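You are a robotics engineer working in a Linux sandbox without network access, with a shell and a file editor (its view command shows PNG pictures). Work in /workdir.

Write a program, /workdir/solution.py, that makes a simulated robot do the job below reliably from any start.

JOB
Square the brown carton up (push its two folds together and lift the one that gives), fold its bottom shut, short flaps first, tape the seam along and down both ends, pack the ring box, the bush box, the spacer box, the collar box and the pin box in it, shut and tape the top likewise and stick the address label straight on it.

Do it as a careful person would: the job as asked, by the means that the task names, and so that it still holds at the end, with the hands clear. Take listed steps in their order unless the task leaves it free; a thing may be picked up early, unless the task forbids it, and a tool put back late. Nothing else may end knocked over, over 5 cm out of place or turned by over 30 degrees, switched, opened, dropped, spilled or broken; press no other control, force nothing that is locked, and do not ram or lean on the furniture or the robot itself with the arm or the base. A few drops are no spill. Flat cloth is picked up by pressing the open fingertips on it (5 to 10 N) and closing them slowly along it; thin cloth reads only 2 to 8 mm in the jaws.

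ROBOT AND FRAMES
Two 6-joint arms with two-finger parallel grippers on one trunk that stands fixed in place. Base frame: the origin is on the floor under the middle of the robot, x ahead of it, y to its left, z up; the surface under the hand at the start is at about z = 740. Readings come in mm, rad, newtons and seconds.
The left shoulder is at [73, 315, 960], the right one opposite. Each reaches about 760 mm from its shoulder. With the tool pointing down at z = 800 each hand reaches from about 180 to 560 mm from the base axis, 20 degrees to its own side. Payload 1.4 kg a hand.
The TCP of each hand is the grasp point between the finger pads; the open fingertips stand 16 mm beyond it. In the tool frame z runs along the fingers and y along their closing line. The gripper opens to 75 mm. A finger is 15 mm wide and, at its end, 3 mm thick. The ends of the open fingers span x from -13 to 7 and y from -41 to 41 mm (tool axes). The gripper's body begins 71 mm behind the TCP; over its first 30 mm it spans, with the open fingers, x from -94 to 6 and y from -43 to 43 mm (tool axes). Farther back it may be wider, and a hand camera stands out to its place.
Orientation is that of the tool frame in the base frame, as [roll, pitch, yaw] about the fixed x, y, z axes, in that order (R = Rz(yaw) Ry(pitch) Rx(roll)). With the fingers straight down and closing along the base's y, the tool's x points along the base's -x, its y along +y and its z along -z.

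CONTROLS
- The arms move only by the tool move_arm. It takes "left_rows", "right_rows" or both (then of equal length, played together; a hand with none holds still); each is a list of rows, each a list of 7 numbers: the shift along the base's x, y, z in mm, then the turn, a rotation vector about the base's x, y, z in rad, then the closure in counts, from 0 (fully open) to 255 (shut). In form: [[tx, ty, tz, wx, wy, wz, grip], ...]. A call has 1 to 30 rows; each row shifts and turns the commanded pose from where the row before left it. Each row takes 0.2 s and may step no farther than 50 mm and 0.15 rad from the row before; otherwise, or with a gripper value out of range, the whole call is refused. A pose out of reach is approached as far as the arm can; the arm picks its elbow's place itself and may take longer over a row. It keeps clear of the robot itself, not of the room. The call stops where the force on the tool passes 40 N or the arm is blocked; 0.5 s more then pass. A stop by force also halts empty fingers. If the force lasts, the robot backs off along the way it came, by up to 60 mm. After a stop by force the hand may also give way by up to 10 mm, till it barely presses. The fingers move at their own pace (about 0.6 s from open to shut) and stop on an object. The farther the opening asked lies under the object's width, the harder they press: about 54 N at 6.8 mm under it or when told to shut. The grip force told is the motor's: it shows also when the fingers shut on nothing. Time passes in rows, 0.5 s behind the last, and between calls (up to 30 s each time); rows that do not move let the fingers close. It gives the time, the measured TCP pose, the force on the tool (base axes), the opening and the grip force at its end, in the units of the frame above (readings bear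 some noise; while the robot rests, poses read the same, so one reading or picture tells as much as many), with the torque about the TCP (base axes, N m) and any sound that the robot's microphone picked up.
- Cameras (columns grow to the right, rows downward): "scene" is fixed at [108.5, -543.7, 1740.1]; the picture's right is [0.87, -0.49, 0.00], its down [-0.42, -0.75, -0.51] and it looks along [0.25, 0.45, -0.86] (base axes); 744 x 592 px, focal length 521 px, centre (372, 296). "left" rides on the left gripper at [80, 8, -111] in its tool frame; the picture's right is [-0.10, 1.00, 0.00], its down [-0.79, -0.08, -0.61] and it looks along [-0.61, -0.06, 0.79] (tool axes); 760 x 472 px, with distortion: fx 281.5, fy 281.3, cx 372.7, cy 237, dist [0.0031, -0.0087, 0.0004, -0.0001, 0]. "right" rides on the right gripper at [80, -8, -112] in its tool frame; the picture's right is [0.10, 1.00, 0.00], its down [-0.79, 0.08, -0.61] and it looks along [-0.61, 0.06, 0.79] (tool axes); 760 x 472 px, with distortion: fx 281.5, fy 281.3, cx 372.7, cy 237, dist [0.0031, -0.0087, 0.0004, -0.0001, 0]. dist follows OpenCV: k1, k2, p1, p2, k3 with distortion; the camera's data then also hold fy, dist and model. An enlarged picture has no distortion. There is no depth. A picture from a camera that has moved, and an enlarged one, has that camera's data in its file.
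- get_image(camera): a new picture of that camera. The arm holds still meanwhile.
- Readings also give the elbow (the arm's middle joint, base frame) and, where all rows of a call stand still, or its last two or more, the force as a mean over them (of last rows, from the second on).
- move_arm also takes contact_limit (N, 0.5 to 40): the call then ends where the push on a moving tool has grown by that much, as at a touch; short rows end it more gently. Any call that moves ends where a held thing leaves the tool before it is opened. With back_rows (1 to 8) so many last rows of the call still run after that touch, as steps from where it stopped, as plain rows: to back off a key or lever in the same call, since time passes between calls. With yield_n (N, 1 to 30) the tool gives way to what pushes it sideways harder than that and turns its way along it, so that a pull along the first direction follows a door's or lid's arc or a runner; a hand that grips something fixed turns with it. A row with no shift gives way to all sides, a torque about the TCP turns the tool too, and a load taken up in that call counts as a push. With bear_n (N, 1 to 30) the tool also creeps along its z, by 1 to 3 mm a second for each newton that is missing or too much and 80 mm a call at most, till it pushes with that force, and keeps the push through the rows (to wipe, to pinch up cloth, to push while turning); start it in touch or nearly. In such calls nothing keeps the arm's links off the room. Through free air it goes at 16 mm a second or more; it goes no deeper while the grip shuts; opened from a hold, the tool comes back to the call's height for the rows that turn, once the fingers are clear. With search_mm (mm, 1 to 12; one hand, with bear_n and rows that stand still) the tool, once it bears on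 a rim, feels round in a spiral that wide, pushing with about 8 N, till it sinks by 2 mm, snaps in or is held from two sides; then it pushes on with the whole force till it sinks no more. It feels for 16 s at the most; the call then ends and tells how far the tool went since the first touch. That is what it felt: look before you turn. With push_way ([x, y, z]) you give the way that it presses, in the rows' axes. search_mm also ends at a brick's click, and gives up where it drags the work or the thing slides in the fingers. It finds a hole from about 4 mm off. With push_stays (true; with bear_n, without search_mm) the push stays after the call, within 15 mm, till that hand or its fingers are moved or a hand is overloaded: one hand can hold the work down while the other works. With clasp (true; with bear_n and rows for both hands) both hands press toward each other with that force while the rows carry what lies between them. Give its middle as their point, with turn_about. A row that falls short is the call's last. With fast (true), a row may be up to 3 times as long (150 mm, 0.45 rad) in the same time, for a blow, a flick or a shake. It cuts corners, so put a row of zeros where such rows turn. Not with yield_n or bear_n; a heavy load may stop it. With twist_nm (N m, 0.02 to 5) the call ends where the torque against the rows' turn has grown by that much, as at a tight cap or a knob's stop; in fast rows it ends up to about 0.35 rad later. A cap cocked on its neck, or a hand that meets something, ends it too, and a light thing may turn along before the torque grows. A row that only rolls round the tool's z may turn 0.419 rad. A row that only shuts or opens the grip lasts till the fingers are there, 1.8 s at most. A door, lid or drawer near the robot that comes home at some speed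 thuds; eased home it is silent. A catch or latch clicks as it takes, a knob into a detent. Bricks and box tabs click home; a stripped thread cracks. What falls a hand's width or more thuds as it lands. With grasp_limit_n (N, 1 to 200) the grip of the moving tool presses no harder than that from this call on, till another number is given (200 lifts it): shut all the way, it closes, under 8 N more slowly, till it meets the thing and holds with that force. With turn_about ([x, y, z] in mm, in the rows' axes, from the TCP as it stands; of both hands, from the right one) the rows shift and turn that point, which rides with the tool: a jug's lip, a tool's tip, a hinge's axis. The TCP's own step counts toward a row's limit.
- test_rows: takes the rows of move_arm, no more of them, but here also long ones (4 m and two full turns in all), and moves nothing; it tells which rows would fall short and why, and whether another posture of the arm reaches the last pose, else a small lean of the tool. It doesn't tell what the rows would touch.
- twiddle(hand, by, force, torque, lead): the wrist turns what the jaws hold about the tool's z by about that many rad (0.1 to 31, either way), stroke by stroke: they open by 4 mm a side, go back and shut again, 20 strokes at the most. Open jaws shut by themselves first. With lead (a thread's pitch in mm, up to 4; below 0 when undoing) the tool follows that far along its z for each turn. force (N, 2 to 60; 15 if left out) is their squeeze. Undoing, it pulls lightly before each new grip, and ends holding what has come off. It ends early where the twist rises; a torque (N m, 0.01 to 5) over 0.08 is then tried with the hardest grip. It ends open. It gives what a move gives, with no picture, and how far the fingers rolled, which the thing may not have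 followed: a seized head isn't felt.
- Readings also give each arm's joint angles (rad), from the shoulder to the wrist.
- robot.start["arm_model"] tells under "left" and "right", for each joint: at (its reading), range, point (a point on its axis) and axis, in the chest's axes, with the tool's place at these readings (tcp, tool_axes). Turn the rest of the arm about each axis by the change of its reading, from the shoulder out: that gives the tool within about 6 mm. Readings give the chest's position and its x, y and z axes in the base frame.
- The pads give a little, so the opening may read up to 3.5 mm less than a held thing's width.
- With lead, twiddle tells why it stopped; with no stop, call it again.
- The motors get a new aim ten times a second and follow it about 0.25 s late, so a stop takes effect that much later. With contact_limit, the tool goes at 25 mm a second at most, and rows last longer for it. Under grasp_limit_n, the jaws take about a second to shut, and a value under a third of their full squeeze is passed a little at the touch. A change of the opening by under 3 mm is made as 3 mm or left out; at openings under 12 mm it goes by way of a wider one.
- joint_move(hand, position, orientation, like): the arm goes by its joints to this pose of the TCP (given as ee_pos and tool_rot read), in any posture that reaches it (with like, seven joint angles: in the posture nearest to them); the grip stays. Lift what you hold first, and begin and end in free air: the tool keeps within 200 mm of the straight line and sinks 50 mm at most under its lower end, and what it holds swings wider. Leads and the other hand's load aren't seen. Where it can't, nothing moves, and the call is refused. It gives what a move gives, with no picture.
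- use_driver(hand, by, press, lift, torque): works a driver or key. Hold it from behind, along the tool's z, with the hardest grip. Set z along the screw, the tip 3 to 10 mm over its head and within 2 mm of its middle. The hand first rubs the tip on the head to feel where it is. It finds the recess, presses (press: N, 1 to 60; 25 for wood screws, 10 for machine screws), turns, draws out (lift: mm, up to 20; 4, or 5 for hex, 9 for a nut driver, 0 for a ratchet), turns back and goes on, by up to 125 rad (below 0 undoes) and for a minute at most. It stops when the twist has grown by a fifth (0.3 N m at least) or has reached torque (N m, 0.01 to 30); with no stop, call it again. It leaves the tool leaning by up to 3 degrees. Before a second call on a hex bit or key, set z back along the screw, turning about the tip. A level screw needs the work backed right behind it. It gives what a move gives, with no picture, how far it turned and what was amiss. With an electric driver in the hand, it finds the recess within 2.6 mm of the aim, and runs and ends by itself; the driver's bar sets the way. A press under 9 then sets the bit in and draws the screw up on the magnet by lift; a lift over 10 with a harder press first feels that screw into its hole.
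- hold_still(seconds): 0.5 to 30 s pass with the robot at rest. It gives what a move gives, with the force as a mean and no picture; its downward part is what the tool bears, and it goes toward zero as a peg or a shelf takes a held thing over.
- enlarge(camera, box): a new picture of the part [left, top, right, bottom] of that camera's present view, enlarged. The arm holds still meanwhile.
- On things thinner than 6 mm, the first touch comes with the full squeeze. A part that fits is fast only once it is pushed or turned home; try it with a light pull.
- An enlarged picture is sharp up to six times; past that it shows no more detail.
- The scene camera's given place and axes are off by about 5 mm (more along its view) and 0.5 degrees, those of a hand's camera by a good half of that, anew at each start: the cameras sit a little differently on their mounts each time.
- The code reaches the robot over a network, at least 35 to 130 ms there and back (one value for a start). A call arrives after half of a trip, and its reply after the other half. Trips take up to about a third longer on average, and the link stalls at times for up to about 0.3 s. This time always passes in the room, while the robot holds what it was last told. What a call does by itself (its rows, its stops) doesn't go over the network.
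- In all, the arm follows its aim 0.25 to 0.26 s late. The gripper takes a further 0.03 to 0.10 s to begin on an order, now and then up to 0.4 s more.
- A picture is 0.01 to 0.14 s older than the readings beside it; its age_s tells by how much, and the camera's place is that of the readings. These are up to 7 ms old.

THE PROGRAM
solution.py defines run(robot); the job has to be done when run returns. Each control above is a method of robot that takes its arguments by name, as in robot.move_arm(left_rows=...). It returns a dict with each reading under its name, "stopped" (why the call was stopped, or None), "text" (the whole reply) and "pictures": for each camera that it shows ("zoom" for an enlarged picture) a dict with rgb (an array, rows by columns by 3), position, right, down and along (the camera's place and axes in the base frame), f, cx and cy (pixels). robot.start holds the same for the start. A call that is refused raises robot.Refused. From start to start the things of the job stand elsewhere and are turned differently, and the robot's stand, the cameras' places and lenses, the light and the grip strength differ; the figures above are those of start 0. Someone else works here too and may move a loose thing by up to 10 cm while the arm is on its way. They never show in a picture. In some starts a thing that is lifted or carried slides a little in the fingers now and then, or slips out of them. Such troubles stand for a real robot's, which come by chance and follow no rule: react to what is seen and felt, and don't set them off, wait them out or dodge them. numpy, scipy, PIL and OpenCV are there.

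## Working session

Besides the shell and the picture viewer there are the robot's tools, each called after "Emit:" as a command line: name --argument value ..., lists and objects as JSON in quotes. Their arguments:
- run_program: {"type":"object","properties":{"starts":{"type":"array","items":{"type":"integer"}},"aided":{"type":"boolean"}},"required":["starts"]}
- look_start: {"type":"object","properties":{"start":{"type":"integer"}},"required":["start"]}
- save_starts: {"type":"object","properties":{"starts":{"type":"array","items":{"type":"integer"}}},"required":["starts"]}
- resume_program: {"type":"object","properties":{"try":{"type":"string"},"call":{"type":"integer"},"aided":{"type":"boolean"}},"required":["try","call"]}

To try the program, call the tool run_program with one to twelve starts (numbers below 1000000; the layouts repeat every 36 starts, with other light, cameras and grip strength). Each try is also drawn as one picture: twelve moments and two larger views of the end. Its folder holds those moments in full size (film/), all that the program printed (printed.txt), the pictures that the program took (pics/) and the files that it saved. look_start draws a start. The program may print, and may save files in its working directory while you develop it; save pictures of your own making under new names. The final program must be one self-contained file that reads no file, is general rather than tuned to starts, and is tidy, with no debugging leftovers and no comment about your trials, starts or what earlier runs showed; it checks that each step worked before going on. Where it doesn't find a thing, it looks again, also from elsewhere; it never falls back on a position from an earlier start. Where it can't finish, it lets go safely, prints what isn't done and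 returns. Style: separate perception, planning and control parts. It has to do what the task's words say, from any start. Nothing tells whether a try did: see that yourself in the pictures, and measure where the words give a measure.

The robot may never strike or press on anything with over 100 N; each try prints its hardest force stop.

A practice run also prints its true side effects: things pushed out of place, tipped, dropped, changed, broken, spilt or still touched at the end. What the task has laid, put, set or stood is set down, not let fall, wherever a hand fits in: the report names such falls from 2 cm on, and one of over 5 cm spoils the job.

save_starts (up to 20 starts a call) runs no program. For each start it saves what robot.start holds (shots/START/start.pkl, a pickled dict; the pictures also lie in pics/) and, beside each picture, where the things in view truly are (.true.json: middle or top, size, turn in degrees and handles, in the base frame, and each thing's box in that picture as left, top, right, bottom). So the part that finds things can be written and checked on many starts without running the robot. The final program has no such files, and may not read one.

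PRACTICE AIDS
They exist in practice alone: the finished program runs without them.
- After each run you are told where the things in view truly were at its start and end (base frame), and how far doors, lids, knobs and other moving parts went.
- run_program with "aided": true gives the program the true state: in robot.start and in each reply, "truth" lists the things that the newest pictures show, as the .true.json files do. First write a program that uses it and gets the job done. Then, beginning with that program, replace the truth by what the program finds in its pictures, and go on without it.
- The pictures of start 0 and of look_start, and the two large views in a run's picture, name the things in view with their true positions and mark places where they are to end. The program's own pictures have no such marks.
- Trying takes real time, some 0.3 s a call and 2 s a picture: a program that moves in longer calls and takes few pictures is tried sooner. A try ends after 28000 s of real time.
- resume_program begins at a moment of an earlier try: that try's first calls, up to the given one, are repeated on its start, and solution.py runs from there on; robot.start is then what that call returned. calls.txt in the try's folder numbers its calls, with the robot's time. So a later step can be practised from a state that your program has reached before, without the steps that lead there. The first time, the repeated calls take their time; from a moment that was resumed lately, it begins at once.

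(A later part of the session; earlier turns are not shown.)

View /workdir/view/m.png

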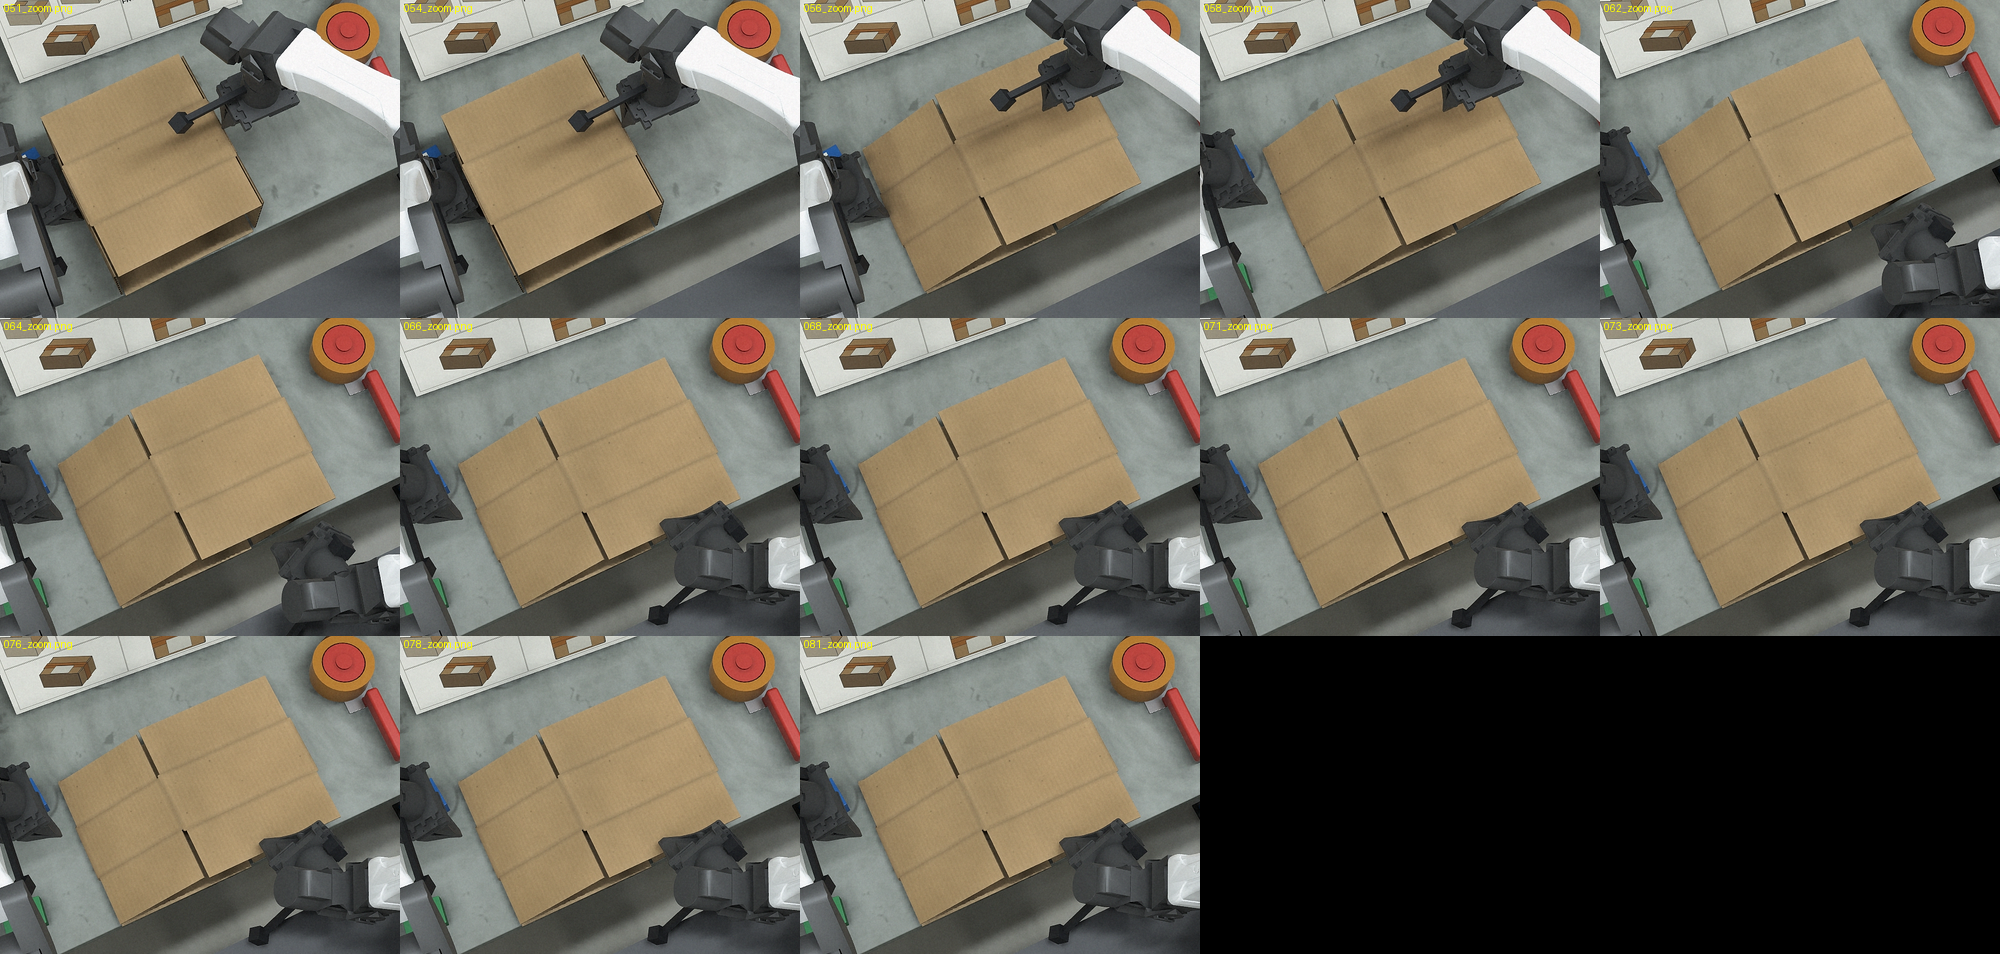

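```bash
cd /workdir; ls; ls src dev runs; cat src/10_geom.py
```

```text
dev
pics
runs
shots
solution.py
src
start0
view
dev:
ba.py
ba2.py
base.py
build.py
dev.py
e1.py
e10.py
e11.py
e12.py
e13.py
e14.py
e15.py
e16.py
e17.py
e18.py
e19.py
e2.py
e3.py
e4.py
e5.py
e6.py
kin0.py
lay.py
lib.py
mont.py
rect.py
summ.py
t2.py
t3.py
t4.py
t6.py
t7.py
t8.py
t_kin.py

runs:
003_start11
003_start6
003_start9
004_start3
005_start24
005_start26
005_start6
006_start13
006_start6
007_start9
008_start11
009_start11
010_start6
011_start6
012_start6
013_start6
014_start6
015_start6
016_start6
017_start6
018_start6
019_start6

src:
10_geom.py
15_shapes.py
40_ctrl.py
import math
from collections import namedtuple

import cv2
import numpy as np
from scipy import ndimage
from scipy.optimize import least_squares
from scipy.spatial.transform import Rotation

# =============================================================================
# Geometry and arm kinematics (mm, base frame)
# =============================================================================

TABLE = 740.0
SIDE = {'left': 1.0, 'right': -1.0}
OTHER = {'left': 'right', 'right': 'left'}
rad, deg = math.radians, math.degrees


class Trouble(Exception):
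    """A step could not be done or did not check out."""


def vec(*values):
    return np.array(values, float)


def norm(v):
    return float(np.linalg.norm(v))


def unit(v):
    return np.asarray(v, float) / norm(v)


def sin(degrees):
    return math.sin(rad(degrees))


def cos(degrees):
    return math.cos(rad(degrees))


def wrap(angle, period=360.0):
    return (angle + period / 2) % period - period / 2


def rot_x(degrees):
    c, s = cos(degrees), sin(degrees)
    return np.array([[1, 0, 0], [0, c, -s], [0, s, c]])


def rot_y(degrees):
    c, s = cos(degrees), sin(degrees)
    return np.array([[c, 0, s], [0, 1, 0], [-s, 0, c]])


def rot_z(degrees):
    c, s = cos(degrees), sin(degrees)
    return np.array([[c, -s, 0], [s, c, 0], [0, 0, 1]])


def to_rotvec(R):
    return Rotation.from_matrix(R).as_rotvec()


def from_rotvec(w):
    return Rotation.from_rotvec(w).as_matrix()


def axes(z, x):
    """The rotation whose z is the given way and whose x is nearest to the other."""
    z = unit(z)
    x = unit(np.asarray(x, float) - z * (np.asarray(x, float) @ z))
    return np.column_stack([x, np.cross(z, x), z])


DOWN = np.diag([-1.0, 1.0, -1.0])
UP = vec(0, 0, 1)


class Pose(namedtuple('Pose', 'p R')):
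    """A rigid frame: origin p and axes R."""

    def __matmul__(self, other):
        return Pose(self.p + self.R @ other.p, self.R @ other.R)

    def at(self, *point):
        """Local point(s) in the outer frame."""
        local = np.asarray(point if len(point) == 3 else point[0], float)
        return self.p + local @ self.R.T

    def local(self, point):
        return (np.asarray(point, float) - self.p) @ self.R

    def inverse(self):
        return Pose(-self.R.T @ self.p, self.R.T)

    def shifted(self, *shift):
        return Pose(self.p + np.asarray(shift if len(shift) == 3 else shift[0], float), self.R)

    def backed(self, distance):
        return Pose(self.p - distance * self.R[:, 2], self.R)

    def toward(self, other, share):
        turn = to_rotvec(other.R @ self.R.T)
        return Pose(self.p + share * (other.p - self.p), from_rotvec(share * turn) @ self.R)

    def gap(self, other):
        """Distance (mm) and angle (degrees) to another frame."""
        return norm(other.p - self.p), deg(norm(to_rotvec(other.R @ self.R.T)))

    @property
    def yaw(self):
        return deg(math.atan2(self.R[1, 0], self.R[0, 0]))


def flat_pose(x, y, yaw, z=TABLE):
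    return Pose(vec(x, y, z), rot_z(yaw))


def placed(point, R, tool_point):
    """The tool pose with axes R that has its own tool_point at point."""
    return Pose(np.asarray(point, float) - R @ np.asarray(tool_point, float), R)


LIMITS = np.degrees([[-2.58, 3.02], [-1.536, 2.059], [0.035, 3.054],
                     [-1.536, 1.536], [0.035, 3.107], [-2.059, 2.059]])
UPPER_ARM, FOREARM, WRIST = 264.0, vec(245, 0, 60), 74.0
WRIST_TO_TCP = vec(44, 0, 166.3)
TOOL_AT_ZERO = np.array([[0, 0, 1.0], [0, 1, 0], [-1, 0, 0]])


def arm_links(hand, q):
    """Frames of the upper arm, forearm, wrist link, wrist and tool for joint angles in degrees."""
    s = SIDE[hand]
    R = rot_z(-s * q[0])
    upper = Pose(vec(60, 300 * s, 960) + 20 * R[:, 0], R @ rot_y(q[1]))
    fore = Pose(upper.at(0, 0, UPPER_ARM), upper.R @ rot_y(q[2] - 90))
    link = Pose(fore.at(FOREARM), fore.R @ rot_y(q[3]))
    wrist = Pose(link.at(WRIST, 0, 0), link.R @ rot_z(s * (q[4] - 90)))
    R = wrist.R @ rot_x(-s * q[5]) @ TOOL_AT_ZERO
    return upper, fore, link, wrist, Pose(wrist.p + R @ WRIST_TO_TCP, R)


def tool_pose(hand, q):
    return arm_links(hand, q)[-1]


def solve_arm(hand, pose):
    """Joint angles for a tool pose and the margin to the nearest limit, below 0 if out of reach."""
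    s = SIDE[hand]
    wrist = pose.p - pose.R @ WRIST_TO_TCP - vec(60, 300 * s, 960)
    swing = deg(math.atan2(wrist[1], wrist[0]))
    wrist = rot_z(-swing) @ wrist - vec(20, 0, 0)
    R = rot_z(-swing) @ pose.R
    sideways = deg(math.asin(min(1.0, max(-1.0, R[1, 2]))))
    pitch = deg(math.atan2(-R[2, 2], R[0, 2]))
    pitch += 360 if pitch < -115 else 0
    rest = (rot_y(pitch) @ rot_z(sideways)).T @ R @ TOOL_AT_ZERO.T
    roll = deg(math.atan2(rest[2, 1], rest[1, 1]))
    joint = wrist - WRIST * vec(cos(pitch), 0, -sin(pitch))
    span, fore = math.hypot(joint[0], joint[2]), norm(FOREARM)
    bend = deg(math.acos(min(1.0, max(-1.0, (span ** 2 - UPPER_ARM ** 2 - fore ** 2) / (2 * UPPER_ARM * fore)))))
    lift = deg(math.atan2(joint[0], joint[2]) - math.atan2(fore * sin(bend), UPPER_ARM + fore * cos(bend)))
    elbow = bend + deg(math.atan2(FOREARM[2], FOREARM[0]))
    q = vec(-s * swing, lift, elbow, pitch + 90 - lift - elbow, s * sideways + 90, -s * roll)
    return q, min((q - LIMITS[:, 0]).min(), (LIMITS[:, 1] - q).min(), (UPPER_ARM + fore - span) / 1.5)


def jacobian(hand, q):
    """Tool motion (m, rad) for each radian of each joint."""
    s = SIDE[hand]
    upper, fore, link, wrist, tool = arm_links(hand, q)
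    ways = [-s * UP, upper.R[:, 1], fore.R[:, 1], link.R[:, 1], s * link.R[:, 2], -s * wrist.R[:, 0]]
    points = [vec(60, 300 * s, 0), upper.p, fore.p, link.p, wrist.p, wrist.p]
    return np.array([np.r_[np.cross(w, tool.p - p) / 1000, w] for w, p in zip(ways, points)]).T
```

```bash
cd /workdir; cat src/15_shapes.py src/40_ctrl.py; cat dev/dev.py dev/build.py dev/lib.py
```

```text
# =============================================================================
# Shapes: the hand as points, things as blocks and drums
# =============================================================================

class Block(namedtuple('Block', 'pose half')):
    def distance(self, points):
        d = np.abs(self.pose.local(points)) - self.half
        return np.linalg.norm(np.maximum(d, 0), axis=-1) + np.minimum(d.max(axis=-1), 0)


class Drum(namedtuple('Drum', 'pose radius half')):
    def distance(self, points):
        p = self.pose.local(points)
        d = np.stack([np.hypot(p[..., 0], p[..., 1]) - self.radius, np.abs(p[..., 2]) - self.half], axis=-1)
        return np.linalg.norm(np.maximum(d, 0), axis=-1) + np.minimum(d.max(axis=-1), 0)


def block(pose, low, high):
    low, high = vec(*low), vec(*high)
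    return Block(Pose(pose.at((low + high) / 2), pose.R), np.abs(high - low) / 2)


def shell(low, high, step=16.0):
    """Points on the faces of a box."""
    ticks = [np.linspace(a, b, int(math.ceil(abs(b - a) / step)) + 1) for a, b in zip(low, high)]
    grid = np.stack(np.meshgrid(*ticks, indexing='ij'), axis=-1).reshape(-1, 3)
    return grid[(np.isclose(grid, low) | np.isclose(grid, high)).any(axis=1)]


def ring(centre, radius, count=12):
    a = np.linspace(0, 2 * math.pi, count, endpoint=False)
    return np.asarray(centre, float) + radius * np.column_stack([np.cos(a), np.sin(a), 0 * a])


ORIGIN = Pose(np.zeros(3), np.eye(3))
BASE_PLATE = block(ORIGIN, (-70, -430, 792), (170, 430, 852))
FINGER_SECTIONS = ((16, -9, 3), (8, -17, 5.5), (0, -25, 8), (-10, -35, 11), (-20, -45, 15),
                   (-30, -57, 19), (-40, -75, 23), (-52, -97, 23))        # z, least x, thickness
FINGER = np.vstack([shell((x, 0, z), (6, t, z), 12.0) for z, x, t in FINGER_SECTIONS])
PALM = np.vstack([shell((-97, -43, -82), (5, 43, -55)), shell((0, -8, -126), (66, 8, -112)),
                  shell((66, -22, -132), (98, 22, -102))] + [ring((-44, 0, z), 30) for z in range(-95, -200, -17)])
WRIST_MOTOR = shell((-36, -30, 25), (36, 30, 95), 24.0)
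FOREARM_POINTS = np.vstack([shell((60, -32, 25), (275, 32, 95), 32.0)])


def hand_points(gap):
    """The gripper and its camera in the tool frame."""
    finger = FINGER + (0, gap / 2, 0)
    return np.vstack([finger, finger * (1, -1, 1), PALM])


def arm_points(hand, pose, gap):
    """The gripper, wrist and forearm in the base frame."""
    _, fore, link, _, _ = arm_links(hand, solve_arm(hand, pose)[0])
    return np.vstack([pose.at(hand_points(gap)), link.at(WRIST_MOTOR + (WRIST, 0, 0)), fore.at(FOREARM_POINTS)])


def clearance(points, solids):
    return min([float(solid.distance(points).min()) for solid in solids], default=1e3)


# =============================================================================
# Control: soft arms with friction
# =============================================================================

JOINT_READINGS = [0, 1, 3, 4, 5, 6]
JOINT_DRAG = vec(0.33, 0.78, 1.02, 0.95, 0.70, 0.70)      # degrees that friction holds a joint back
JOINT_STIFFNESS = vec(80, 80, 80, 10, 10, 10)             # N m per rad
ROW_TIME, ROW_SHIFT, ROW_TURN, CALL_ROWS = 0.2, 48.0, 8.3, 30
OPEN, SHUT, FULL_GAP = 0, 255, 75.0


def closure(gap):
    return int(round(np.clip(SHUT * (1 - gap / FULL_GAP), OPEN, SHUT)))


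class Arm:
    """One arm's state: where it is wanted, what was sent and what it reads."""

    def __init__(self, hand, reply):
        self.hand = hand
        self.offset = np.zeros(6)       # true joint angles less the read ones
        self.lead = np.zeros(6)         # added to the command to overcome friction
        self.trim = np.zeros(6)         # added to the command against sag
        self.strain = np.zeros(6)       # added to the command to push with
        self.grip = OPEN
        self.take(reply)
        self.forget_command()

    def take(self, reply):
        self.read = np.degrees(np.array(reply[self.hand + '_joint angles'])[JOINT_READINGS])
        self.opening = float(reply[self.hand + '_finger_gap'])
        self.force = np.array(reply[self.hand + '_force'], float)

    def forget_command(self):
        """Take the arm's present place as its command, as after a stop."""
        self.lead, self.strain, self.trim = np.zeros(6), np.zeros(6), np.zeros(6)
        self.aim = self.pose
        self.sent = tool_pose(self.hand, self.read)

    @property
    def q(self):
        return self.read + self.offset

    @property
    def pose(self):
        return tool_pose(self.hand, self.q)

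    @property
    def miss(self):
        """Joint angles still missing to the aim."""
        return solve_arm(self.hand, self.aim)[0] - self.q

    def strain_for(self, q, wrench):
        return np.degrees(jacobian(self.hand, q).T @ wrench / JOINT_STIFFNESS)

    def commands(self, path, push):
        """Poses to send so that the tool truly follows path while exerting push(pose)."""
        before = solve_arm(self.hand, self.aim)[0]
        strain0, out = self.strain, []
        for i, pose in enumerate(path):
            q = solve_arm(self.hand, pose)[0]
            self.lead = np.clip(self.lead + 8 * (q - before), -0.9 * JOINT_DRAG, 0.9 * JOINT_DRAG)
            wanted = self.strain_for(q, push(pose)) if push else np.zeros(6)
            share = min(1.0, (i + 1) / min(3, len(path)))
            self.strain = strain0 + share * (wanted - strain0)
            command = q - self.offset + self.lead + self.trim + self.strain
            out.append(tool_pose(self.hand, np.clip(command, LIMITS[:, 0] + 0.3, LIMITS[:, 1] - 0.3)))
            before = q
        self.aim = path[-1]
        return out


def timed(routes, speed, turn_speed):
    """Sample the hands' routes (equally many waypoints each) once a row, easing in and out."""
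    count = len(next(iter(routes.values())))
    spans = []
    for i in range(count - 1):
        gaps = [route[i].gap(route[i + 1]) for route in routes.values()]
        spans.append(max(1e-6, max(max(d / speed, a / turn_speed) for d, a in gaps)))
    marks = np.r_[0, np.cumsum(spans)]
    rows = int(math.ceil(marks[-1] / ROW_TIME + 1.2))
    weights = np.ones(rows)
    weights[0], weights[-1] = 0.6, 0.3
    if rows > 3:
        weights[-2] = 0.7
    places = np.interp(np.cumsum(weights) / weights.sum() * marks[-1], marks, np.arange(count))
    paths = {}
    for hand, route in routes.items():
        index = np.minimum(places.astype(int), count - 2)
        paths[hand] = [route[i].toward(route[i + 1], s - i) for i, s in zip(index, places)]
    return paths


class Rig:
    """Both arms and the cameras."""

    def __init__(self, robot):
        self.robot = robot
        self.arms = {hand: Arm(hand, robot.start) for hand in SIDE}
        self.stopped, self.text = None, ''

    def __getitem__(self, hand):
        return self.arms[hand]

    def call(self, name, **arguments):
        reply = getattr(self.robot, name)(**arguments)
        if 'left_joint angles' in reply:
            for arm in self.arms.values():
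                arm.take(reply)
        self.text = reply.get('text') or ''
        self.stopped = reply.get('stopped') or ('out of reach' if 'out of reach' in self.text else None)
        return reply

    def send(self, commands, **options):
        """Play the commanded poses; too long steps are split. False if the robot stopped early."""
        rows = {hand: [] for hand in commands}
        for step in zip(*commands.values()):
            gaps = [self[hand].sent.gap(pose) for hand, pose in zip(commands, step)]
            parts = max(1, int(math.ceil(max(max(d / ROW_SHIFT, a / ROW_TURN) for d, a in gaps))))
            for hand, pose in zip(commands, step):
                arm = self[hand]
                row = np.r_[pose.p - arm.sent.p, to_rotvec(pose.R @ arm.sent.R.T)] / parts
                rows[hand] += [[float(v) for v in row] + [int(arm.grip)]] * parts
                arm.sent = pose
        total = len(next(iter(rows.values())))
        for first in range(0, total, CALL_ROWS):
            self.call('move_arm', **{hand + '_rows': part[first:first + CALL_ROWS] for hand, part in rows.items()},
                      **options)
            if self.stopped:
                for hand in commands:
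                    self[hand].forget_command()
                return False
        return True

    def move(self, speed=150.0, turn=32.0, push=None, rest=0, **routes):
        """Move along straight lines through the given waypoints, hands in step."""
        routes = {hand: [route] if isinstance(route, Pose) else list(route) for hand, route in routes.items()}
        longest = max(len(route) for route in routes.values())
        routes = {hand: [self[hand].aim] + route + route[-1:] * (longest - len(route))
                  for hand, route in routes.items()}
        paths = timed(routes, speed, turn)
        return self.send({hand: self[hand].commands(path + path[-1:] * rest, (push or {}).get(hand))
                          for hand, path in paths.items()})

    def swing(self, speed=190.0, turn=36.0, push=None, **goals):
        """Move to the goals along straight lines in joint space."""
        routes = {}
        for hand, goal in goals.items():
            q0, q1 = solve_arm(hand, self[hand].aim)[0], solve_arm(hand, goal)[0]
            routes[hand] = [tool_pose(hand, q0 + (q1 - q0) * s) for s in np.linspace(0, 1, 13)[1:]]
        return self.move(speed, turn, push, **routes)

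    def settle(self, *hands, within=1.5, tries=2):
        """Nudge free hands until they read where they are wanted."""
        for _ in range(tries):
            commands = {}
            for hand in hands:
                arm = self[hand]
                distance, angle = arm.aim.gap(arm.pose)
                if distance < within and angle < within / 2:
                    continue
                miss = arm.miss
                for j in np.flatnonzero(np.abs(miss) > 0.12):
                    if miss[j] * arm.lead[j] > 0 and abs(arm.lead[j]) > 0.8 * JOINT_DRAG[j]:
                        arm.trim[j] += 0.8 * miss[j]
                    else:
                        arm.trim[j] += 0.5 * np.sign(miss[j]) * max(0.0, abs(miss[j]) - 0.3)
                    arm.lead[j] = 0.9 * JOINT_DRAG[j] * np.sign(miss[j])
                q = solve_arm(hand, arm.aim)[0] - arm.offset + arm.lead + arm.trim + arm.strain
                commands[hand] = [tool_pose(hand, np.clip(q, LIMITS[:, 0] + 0.3, LIMITS[:, 1] - 0.3))] * 2
            if not commands or not self.send(commands):
                break

    def jaws(self, rows=1, limit=None, **gaps):
        """Set the openings (mm) while the arms stand still."""
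        for hand, gap in gaps.items():
            self[hand].grip = closure(gap)
        options = {} if limit is None else {'grasp_limit_n': limit}
        return self.send({hand: [self[hand].sent] * rows for hand in gaps}, **options)

    def home_command(self, hand, goal):
        """Go by the joints to goal, which makes the robot's command known exactly."""
        arm = self[hand]
        q = solve_arm(hand, goal)[0] - arm.offset
        sent = tool_pose(hand, q)
        self.call('joint_move', hand=hand, position=[float(v) for v in sent.p],
                  orientation=[float(v) for v in Rotation.from_matrix(sent.R).as_euler('xyz')],
                  like=[float(v) for v in np.radians(np.insert(q, 2, 0.0))])
        arm.forget_command()
        if not self.stopped:
            arm.aim, arm.sent, arm.lead = goal, sent, np.zeros(6)


# ---------------- dev only
import pickle, base64, os, sys
np.set_printoptions(precision=1, suppress=True, linewidth=200)
KNOWN={6:([0.14,0.95,-0.28,-0.25,-0.52,-1.55],[-0.34,0.66,0.22,-0.6,0,-3.18]),13:([0.49,0.29,-0.11,1.12,0.37,1.68],[-0.87,0,0.13,1.19,-1.94,-1.8])}
def plain(o):
    if isinstance(o,Pose): return ('POSE',o.p,o.R)
    if isinstance(o,dict): return {k:plain(v) for k,v in o.items()}
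    if isinstance(o,list): return [plain(v) for v in o]
    return o
def unplain(o):
    if isinstance(o,tuple) and len(o)==3 and isinstance(o[0],str) and o[0]=='POSE': return Pose(o[1],o[2])
    if isinstance(o,dict): return {k:unplain(v) for k,v in o.items()}
    if isinstance(o,list): return [unplain(v) for v in o]
    return o
class Dev(Rig):
    def __init__(s,robot,start=None,say=True):
        Rig.__init__(s,robot); s.n=0; s.T={}; s.log={}; s.mem={}; s.say=say; s.t=0; s.calls=[]
        s.scene={k:v for k,v in (robot.start.get('pictures') or {}).get('scene',{}).items() if k!='rgb'}
        if RESUME:
            st=unplain(pickle.loads(base64.b64decode(RESUME)))
            for h in SIDE: s[h].__dict__.update(st['arms'][h])
            s.n=st['n']; s.T=st['T']; s.mem=st['mem']; s.scene=st['scene']
        elif start in KNOWN:
            for h,o in zip(SIDE,KNOWN[start]): s[h].offset=vec(*o); s[h].forget_command()
        for t in robot.start.get('truth') or []: s.T[t['name']]=t
    def call(s,name,**a):
        r=Rig.call(s,name,**a); s.n+=1; s.t=r.get('time_s',s.t)
        for t in r.get('truth') or []: s.T[t['name']]=t
        s.calls.append((s.n,name,{k:v for k,v in r.items() if k!='pictures'}))
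        for l in s.text.split('\n'):
            if 'out of reach' in l or 'sound' in l.lower() or 'heard' in l or 'microphone' in l: print('  !!',s.n,l[:200])
        if r.get('stopped'): print('  !! stopped',s.n,r['stopped'])
        return r
    def mark(s,what=''):
        s.log[s.n]=pickle.dumps(plain(dict(arms={h:dict(s[h].__dict__) for h in SIDE},n=s.n,T=s.T,mem=s.mem,scene=s.scene)))
        if what: print('== mark',s.n,what,'t',s.t)
    def save(s): s.mark(); pickle.dump((s.log,s.calls),open('log.pkl','wb'))
    def send(s,commands,**o):
        ok=Rig.send(s,commands,**o); s.mark()
        if s.say:
            for h in commands:
                a=s[h]; print(s.n,h[0].upper(),a.pose.p,'e',a.pose.p-a.aim.p,'dq',-a.miss,'g%.0f'%a.opening)
        return ok
    def move(s,speed=150.0,turn=32.0,push=None,rest=0,**routes):
        for h,r in routes.items():
            for p in ([r] if isinstance(r,Pose) else r):
                q,m=solve_arm(h,p)
                if m<1: print('  !! reach',h,p.p,q,round(m,1)); break
        return Rig.move(s,speed,turn,push,rest,**routes)
    def shot(s,cam='scene'):
        r=s.call('get_image',camera=cam)['pictures'][cam]; s.mark(); return r
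    def zoom(s,X,rr):
        p=s.scene; d=np.array(X,float)-p['position']; z=d@p['along']; u=p['cx']+p['f']*(d@p['right'])/z; v=p['cy']+p['f']*(d@p['down'])/z; h=rr*p['f']/z
        W,H=744,592
        r=s.call('enlarge',camera='scene',box=[int(max(0,u-h*W/H)),int(max(0,v-h)),int(min(W,u+h*W/H)),int(min(H,v+h))])['pictures']['zoom']; s.mark(); return r
    def see(s,X,rr=260):
        s.T={k:v for k,v in s.T.items() if 'now' not in v}; s.zoom(X,rr); s.angles()
    def angles(s):
        c=s.T.get('brown carton',{})
        short=lambda k: ''.join(w[0] for w in k.split()[2:4])
        print('   #%d'%s.n,' '.join('%s=%.0f'%(short(k),t['now']) for k,t in sorted(s.T.items(),key=lambda a:a[0].split()[3:4]+a[0].split()[2:3]) if 'now' in t),c.get('centre'),c.get('size'),c.get('yaw'),c.get('tilt'))
def guarded(f):
    def run(robot):
        import traceback
        g=Dev(robot,START)
        try: f(g)
        except Exception: traceback.print_exc(file=sys.stdout)
        g.save()
    return run
def tipzoom(g,h,w=110): 
    g.call('enlarge',camera=h,box=[372-w,200-int(w*.62),372+w,200+int(w*.62)]); g.mark()
def force(*F): return lambda pose: np.r_[vec(*F),0,0,0]
def carton(g):
    t=g.T['brown carton']; return flat_pose(t['centre'][0],t['centre'][1],t['yaw']+90)
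TIP=(0,0,16)
def gun_pose(g):
    t=g.T['red tape gun']; return flat_pose(*t['centre'][:2],t['yaw'],t['centre'][2])@Pose(vec(-93,-17.5,0),np.eye(3))
def solids(g):
    S={}
    for k,t in g.T.items():
        if k.endswith('box'): S[k]=Block(flat_pose(*t['centre'][:2],t['yaw'],t['centre'][2]),vec(*t['size'])/2)
    if 'red tape gun' in g.T:
        G=gun_pose(g); S['roll']=Drum(Pose(G.at(131,26,0),G.R),54,29); S['handle']=block(G,(-60,-10,-18),(65,10,18)); S['head']=block(G,(180,-45,-29),(247,0,29))
    if 'address label' in g.T:
        t=g.T['address label']; S['feeder']=block(flat_pose(*t['centre'][:2],t['yaw']+90),(-57,-60,0),(90,60,76))
    S['plate']=BASE_PLATE
    return S
def check(g,h,pose,gap,name=''):
    P=arm_points(h,pose,gap); bad={k:round(clearance(P,[s])) for k,s in solids(g).items() if clearance(P,[s])<8}
    if bad or P[:,2].min()<TABLE-10: print('  ?? near',name,h,bad,'zmin %.0f'%P[:,2].min())
def opened(g): return max([abs(t['now']-(180 if 'back' in k else 0)) for k,t in g.T.items() if 'wall' in k] or [0])
import sys,glob,pickle,base64
# build.py exp.py start [run call]
exp=sys.argv[1]; start=int(sys.argv[2]); res=''
if len(sys.argv)>3:
    d=glob.glob('/workdir/runs/%s*'%sys.argv[3]); d=[x for x in d if x.endswith('start%d'%start)] or d
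    log,_=pickle.load(open(d[0]+'/log.pkl','rb')); res=base64.b64encode(log[int(sys.argv[4])]).decode(); print(d[0])
src=''.join(open(f).read() for f in sorted(glob.glob('/workdir/src/*.py')))
src+='\nSTART=%d\nRESUME=%r\n'%(start,res)+open('/workdir/dev/dev.py').read()
for e in exp.split(','): src+=open('/workdir/dev/%s.py'%e).read()
open('/workdir/solution.py','w').write(src); compile(src,'solution.py','exec')
import glob
for _f in sorted(glob.glob('/workdir/src/*.py')): exec(compile(open(_f).read(),_f,'exec'))
START=None;RESUME=''
exec(open('/workdir/dev/dev.py').read())
```

```bash
cd /workdir; for e in 16 17 18 19; do echo "#### e$e"; cat dev/e$e.py; done; cat runs/016_start6/calls.txt | head -60
```

```text
#### e16
@guarded
def run(g):
    K=carton(g)
    def L(y,z,lean,yaw=90): return K@placed((0,y,z),rot_x(-lean)@rot_z(yaw)@DOWN,(6*sin(yaw),3*cos(yaw)*-1,16))
    def R(y,z,lean): return K@placed((0,y,z),rot_x(lean)@rot_z(-90)@DOWN,(6,0,16))
    def at(th):
        return L(123,0,8+np.clip((th-30)*0.3,0,30),np.clip(90-(th-20)*3,0,90)),R(-121-170*cos(th),170*sin(th)-2,-6+th*0.1)
    def arc(a,b,F=2):
        P=[at(t) for t in np.linspace(a,b,8)]
        g.move(70,push={'left':force(0,-F,0),'right':force(0,F,0)},left=[p[0] for p in P],right=[p[1] for p in P]); g.see(K.at(0,-80,60)); print(g['right'].force)
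    arc(27,45,3); arc(45,65); arc(65,90); g.mark('square')
    for d in (10,20,30):
        g.move(50,right=g['right'].aim.shifted(0,-d,0)); g.see(K.at(0,-80,60))
    g.call('hold_still',seconds=5); g.see(K.at(0,-80,60))
#### e17
@guarded
def run(g):
    K=carton(g)
    def L(y,z,lean): return K@placed((-30,y,z),rot_x(-lean)@rot_y(10)@DOWN,(0,-3,16))
    def R(y,z,lean): return K@placed((0,y,z),rot_x(lean)@rot_z(-90)@DOWN,(6,0,16))
    def at(th,back=0): return R(-122-170*cos(th)-back,170*sin(th)-8,5)
    def release(a,b):
        g.move(50,right=[at(t) for t in np.linspace(a,b,6)]); g.see(K.at(0,-80,60))
    release(70,60); release(60,50); 
    g.move(left=L(124,0,42)); check(g,'left',L(124,0,42),0)
    for top in (105,118):
        g.move(50,right=[at(t) for t in np.linspace(50,top,12)]); g.see(K.at(0,-80,60)); print(g['right'].force)
        release(top,85); release(85,70); release(70,55)
    g.call('hold_still',seconds=10); g.see(K.at(0,-80,60))
#### e18
@guarded
def run(g):
    K=carton(g)
    a=g['right'].aim
    g.move(100,right=[a.shifted(0,0,30),a.shifted(0,-40,45)]); g.see(K.at(0,-80,60))
    g.call('hold_still',seconds=3); g.see(K.at(0,-80,60))
    a=g['left'].aim
    g.move(100,left=[a.shifted(0,15,10),a.shifted(0,25,100)]); g.see(K.at(0,-80,60))
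    g.call('hold_still',seconds=10); g.see(K.at(0,-80,60))
#### e19
@guarded
def run(g):
    K=carton(g)
    g.call('hold_still',seconds=12); g.see(K.at(0,-80,60))
    a=g['right'].aim
    g.move(100,right=[a.shifted(0,0,30),a.shifted(0,-40,45)]); g.see(K.at(0,-80,60))
    a=g['left'].aim
    g.move(100,left=[a.shifted(0,15,10),a.shifted(0,25,150)]); g.see(K.at(0,-80,60))
    K=carton(g); th=opened(g); H=170*sin(th)+5; y=120-170*cos(th)-110
    # left presses the back wall's far half? no: just bend the back bottom flap outward with the right fingers
    R=rot_y(-50)@rot_z(-90)@DOWN
    def P(a,r=70,n=-4): return K@placed((-51-r*cos(a)+n*sin(a),y,H+r*sin(a)+n*cos(a)),rot_y(-55+max(0,a)*0.4)@rot_z(-75)@DOWN,TIP)
    g.move(right=[P(-15,105).shifted(0,0,150),P(-15,105)]); check(g,'right',P(-15,105),0)
    g.move(60,right=P(-15,65)); g.see(K.at(0,-80,60))
    for top in (30,60,90,120):
        g.move(70,right=[P(a,65) for a in np.linspace(-15,top,8)]); g.see(K.at(0,-80,60))
        g.move(70,right=[P(a,65) for a in np.linspace(top,-15,8)]); g.see(K.at(0,-80,60))
1 0.8 s joint_move
2 1.6 s joint_move
3 5.4 s move_arm
4 7.0 s move_arm
5 8.7 s move_arm
6 11.1 s move_arm
7 12.7 s move_arm
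8 12.7 s enlarge
9 16.5 s move_arm
10 17.9 s move_arm
11 19.6 s move_arm
12 20.8 s move_arm
13 20.8 s enlarge
14 20.9 s enlarge
15 20.9 s enlarge
16 22.5 s move_arm
17 22.6 s enlarge
18 24.1 s move_arm
19 24.2 s enlarge
20 25.8 s move_arm
21 25.8 s enlarge
22 27.5 s move_arm
23 27.6 s enlarge
24 30.2 s move_arm
25 30.3 s enlarge
26 32.9 s move_arm
27 32.9 s enlarge
28 33.6 s move_arm
29 33.6 s enlarge
30 36.6 s move_arm
31 36.7 s enlarge
32 39.9 s move_arm
33 39.9 s enlarge
34 41.9 s move_arm
35 41.9 s enlarge
36 43.9 s move_arm
37 44.0 s enlarge
38 45.1 s move_arm
39 45.2 s enlarge
40 46.6 s move_arm
41 46.6 s enlarge
42 48.2 s move_arm
43 48.2 s enlarge
44 53.8 s hold_still
45 53.9 s enlarge
```

View /workdir/start0/pics/000_scene.png

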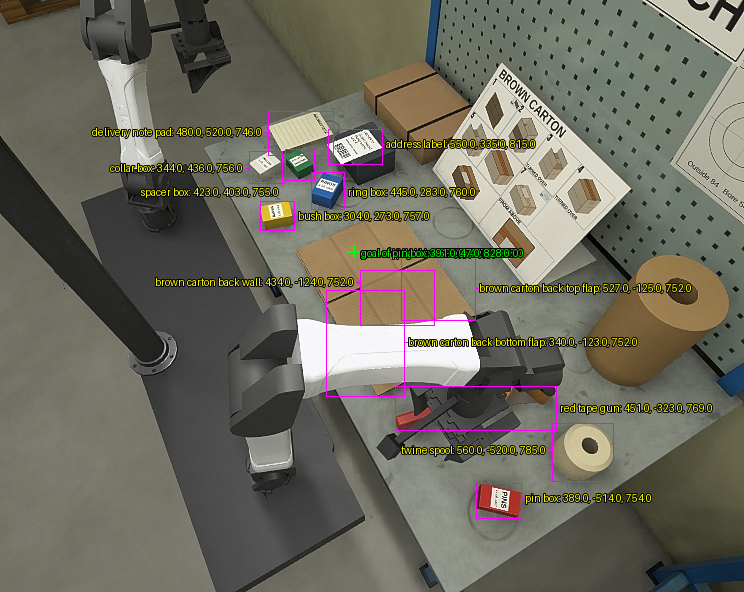

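View /workdir/runs/016_start6/film.png

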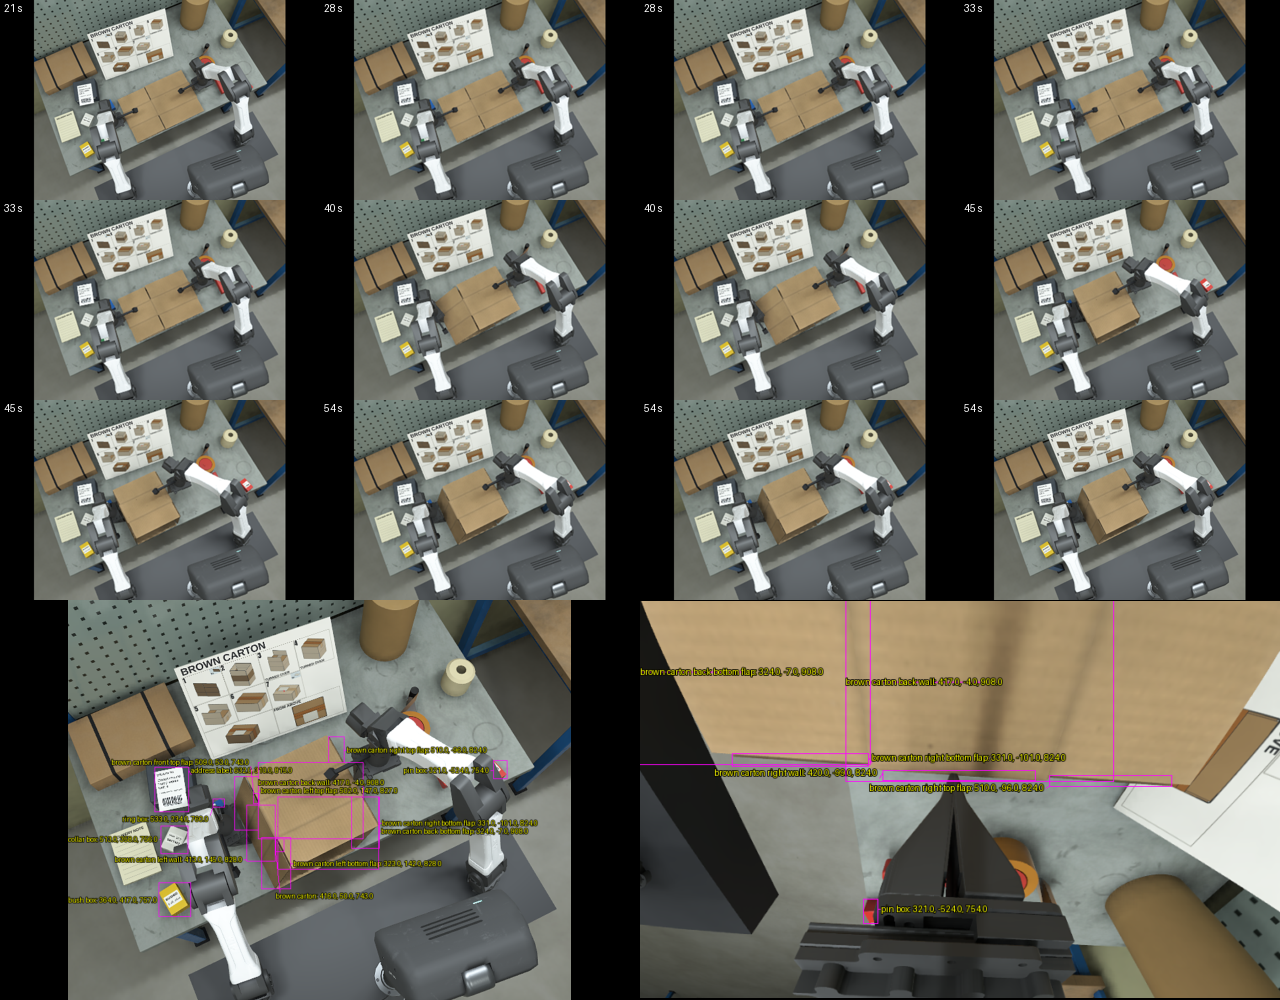

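```bash
cd /workdir; ls -t view | head -60; for r in runs/00*; do echo $r $(ls $r/pics | wc -l); done; cat shots/6/pics/000_scene.true.json | python3 -c "
import json,sys
for t in json.load(sys.stdin): print(t)" 2>/dev/null | cut -c1-400
```

```text
m.png
lay1.png
lay0.png
a.png
z11.png
z9.png
z6.png
scenes2.png
scenes1.png
scenes0.png
runs/003_start11 20
runs/003_start6 20
runs/003_start9 20
runs/004_start3 18
runs/005_start24 10
runs/005_start26 10
runs/005_start6 10
runs/006_start13 68
runs/006_start6 68
runs/007_start9 14
runs/008_start11 22
runs/009_start11 6
time_s
things
```

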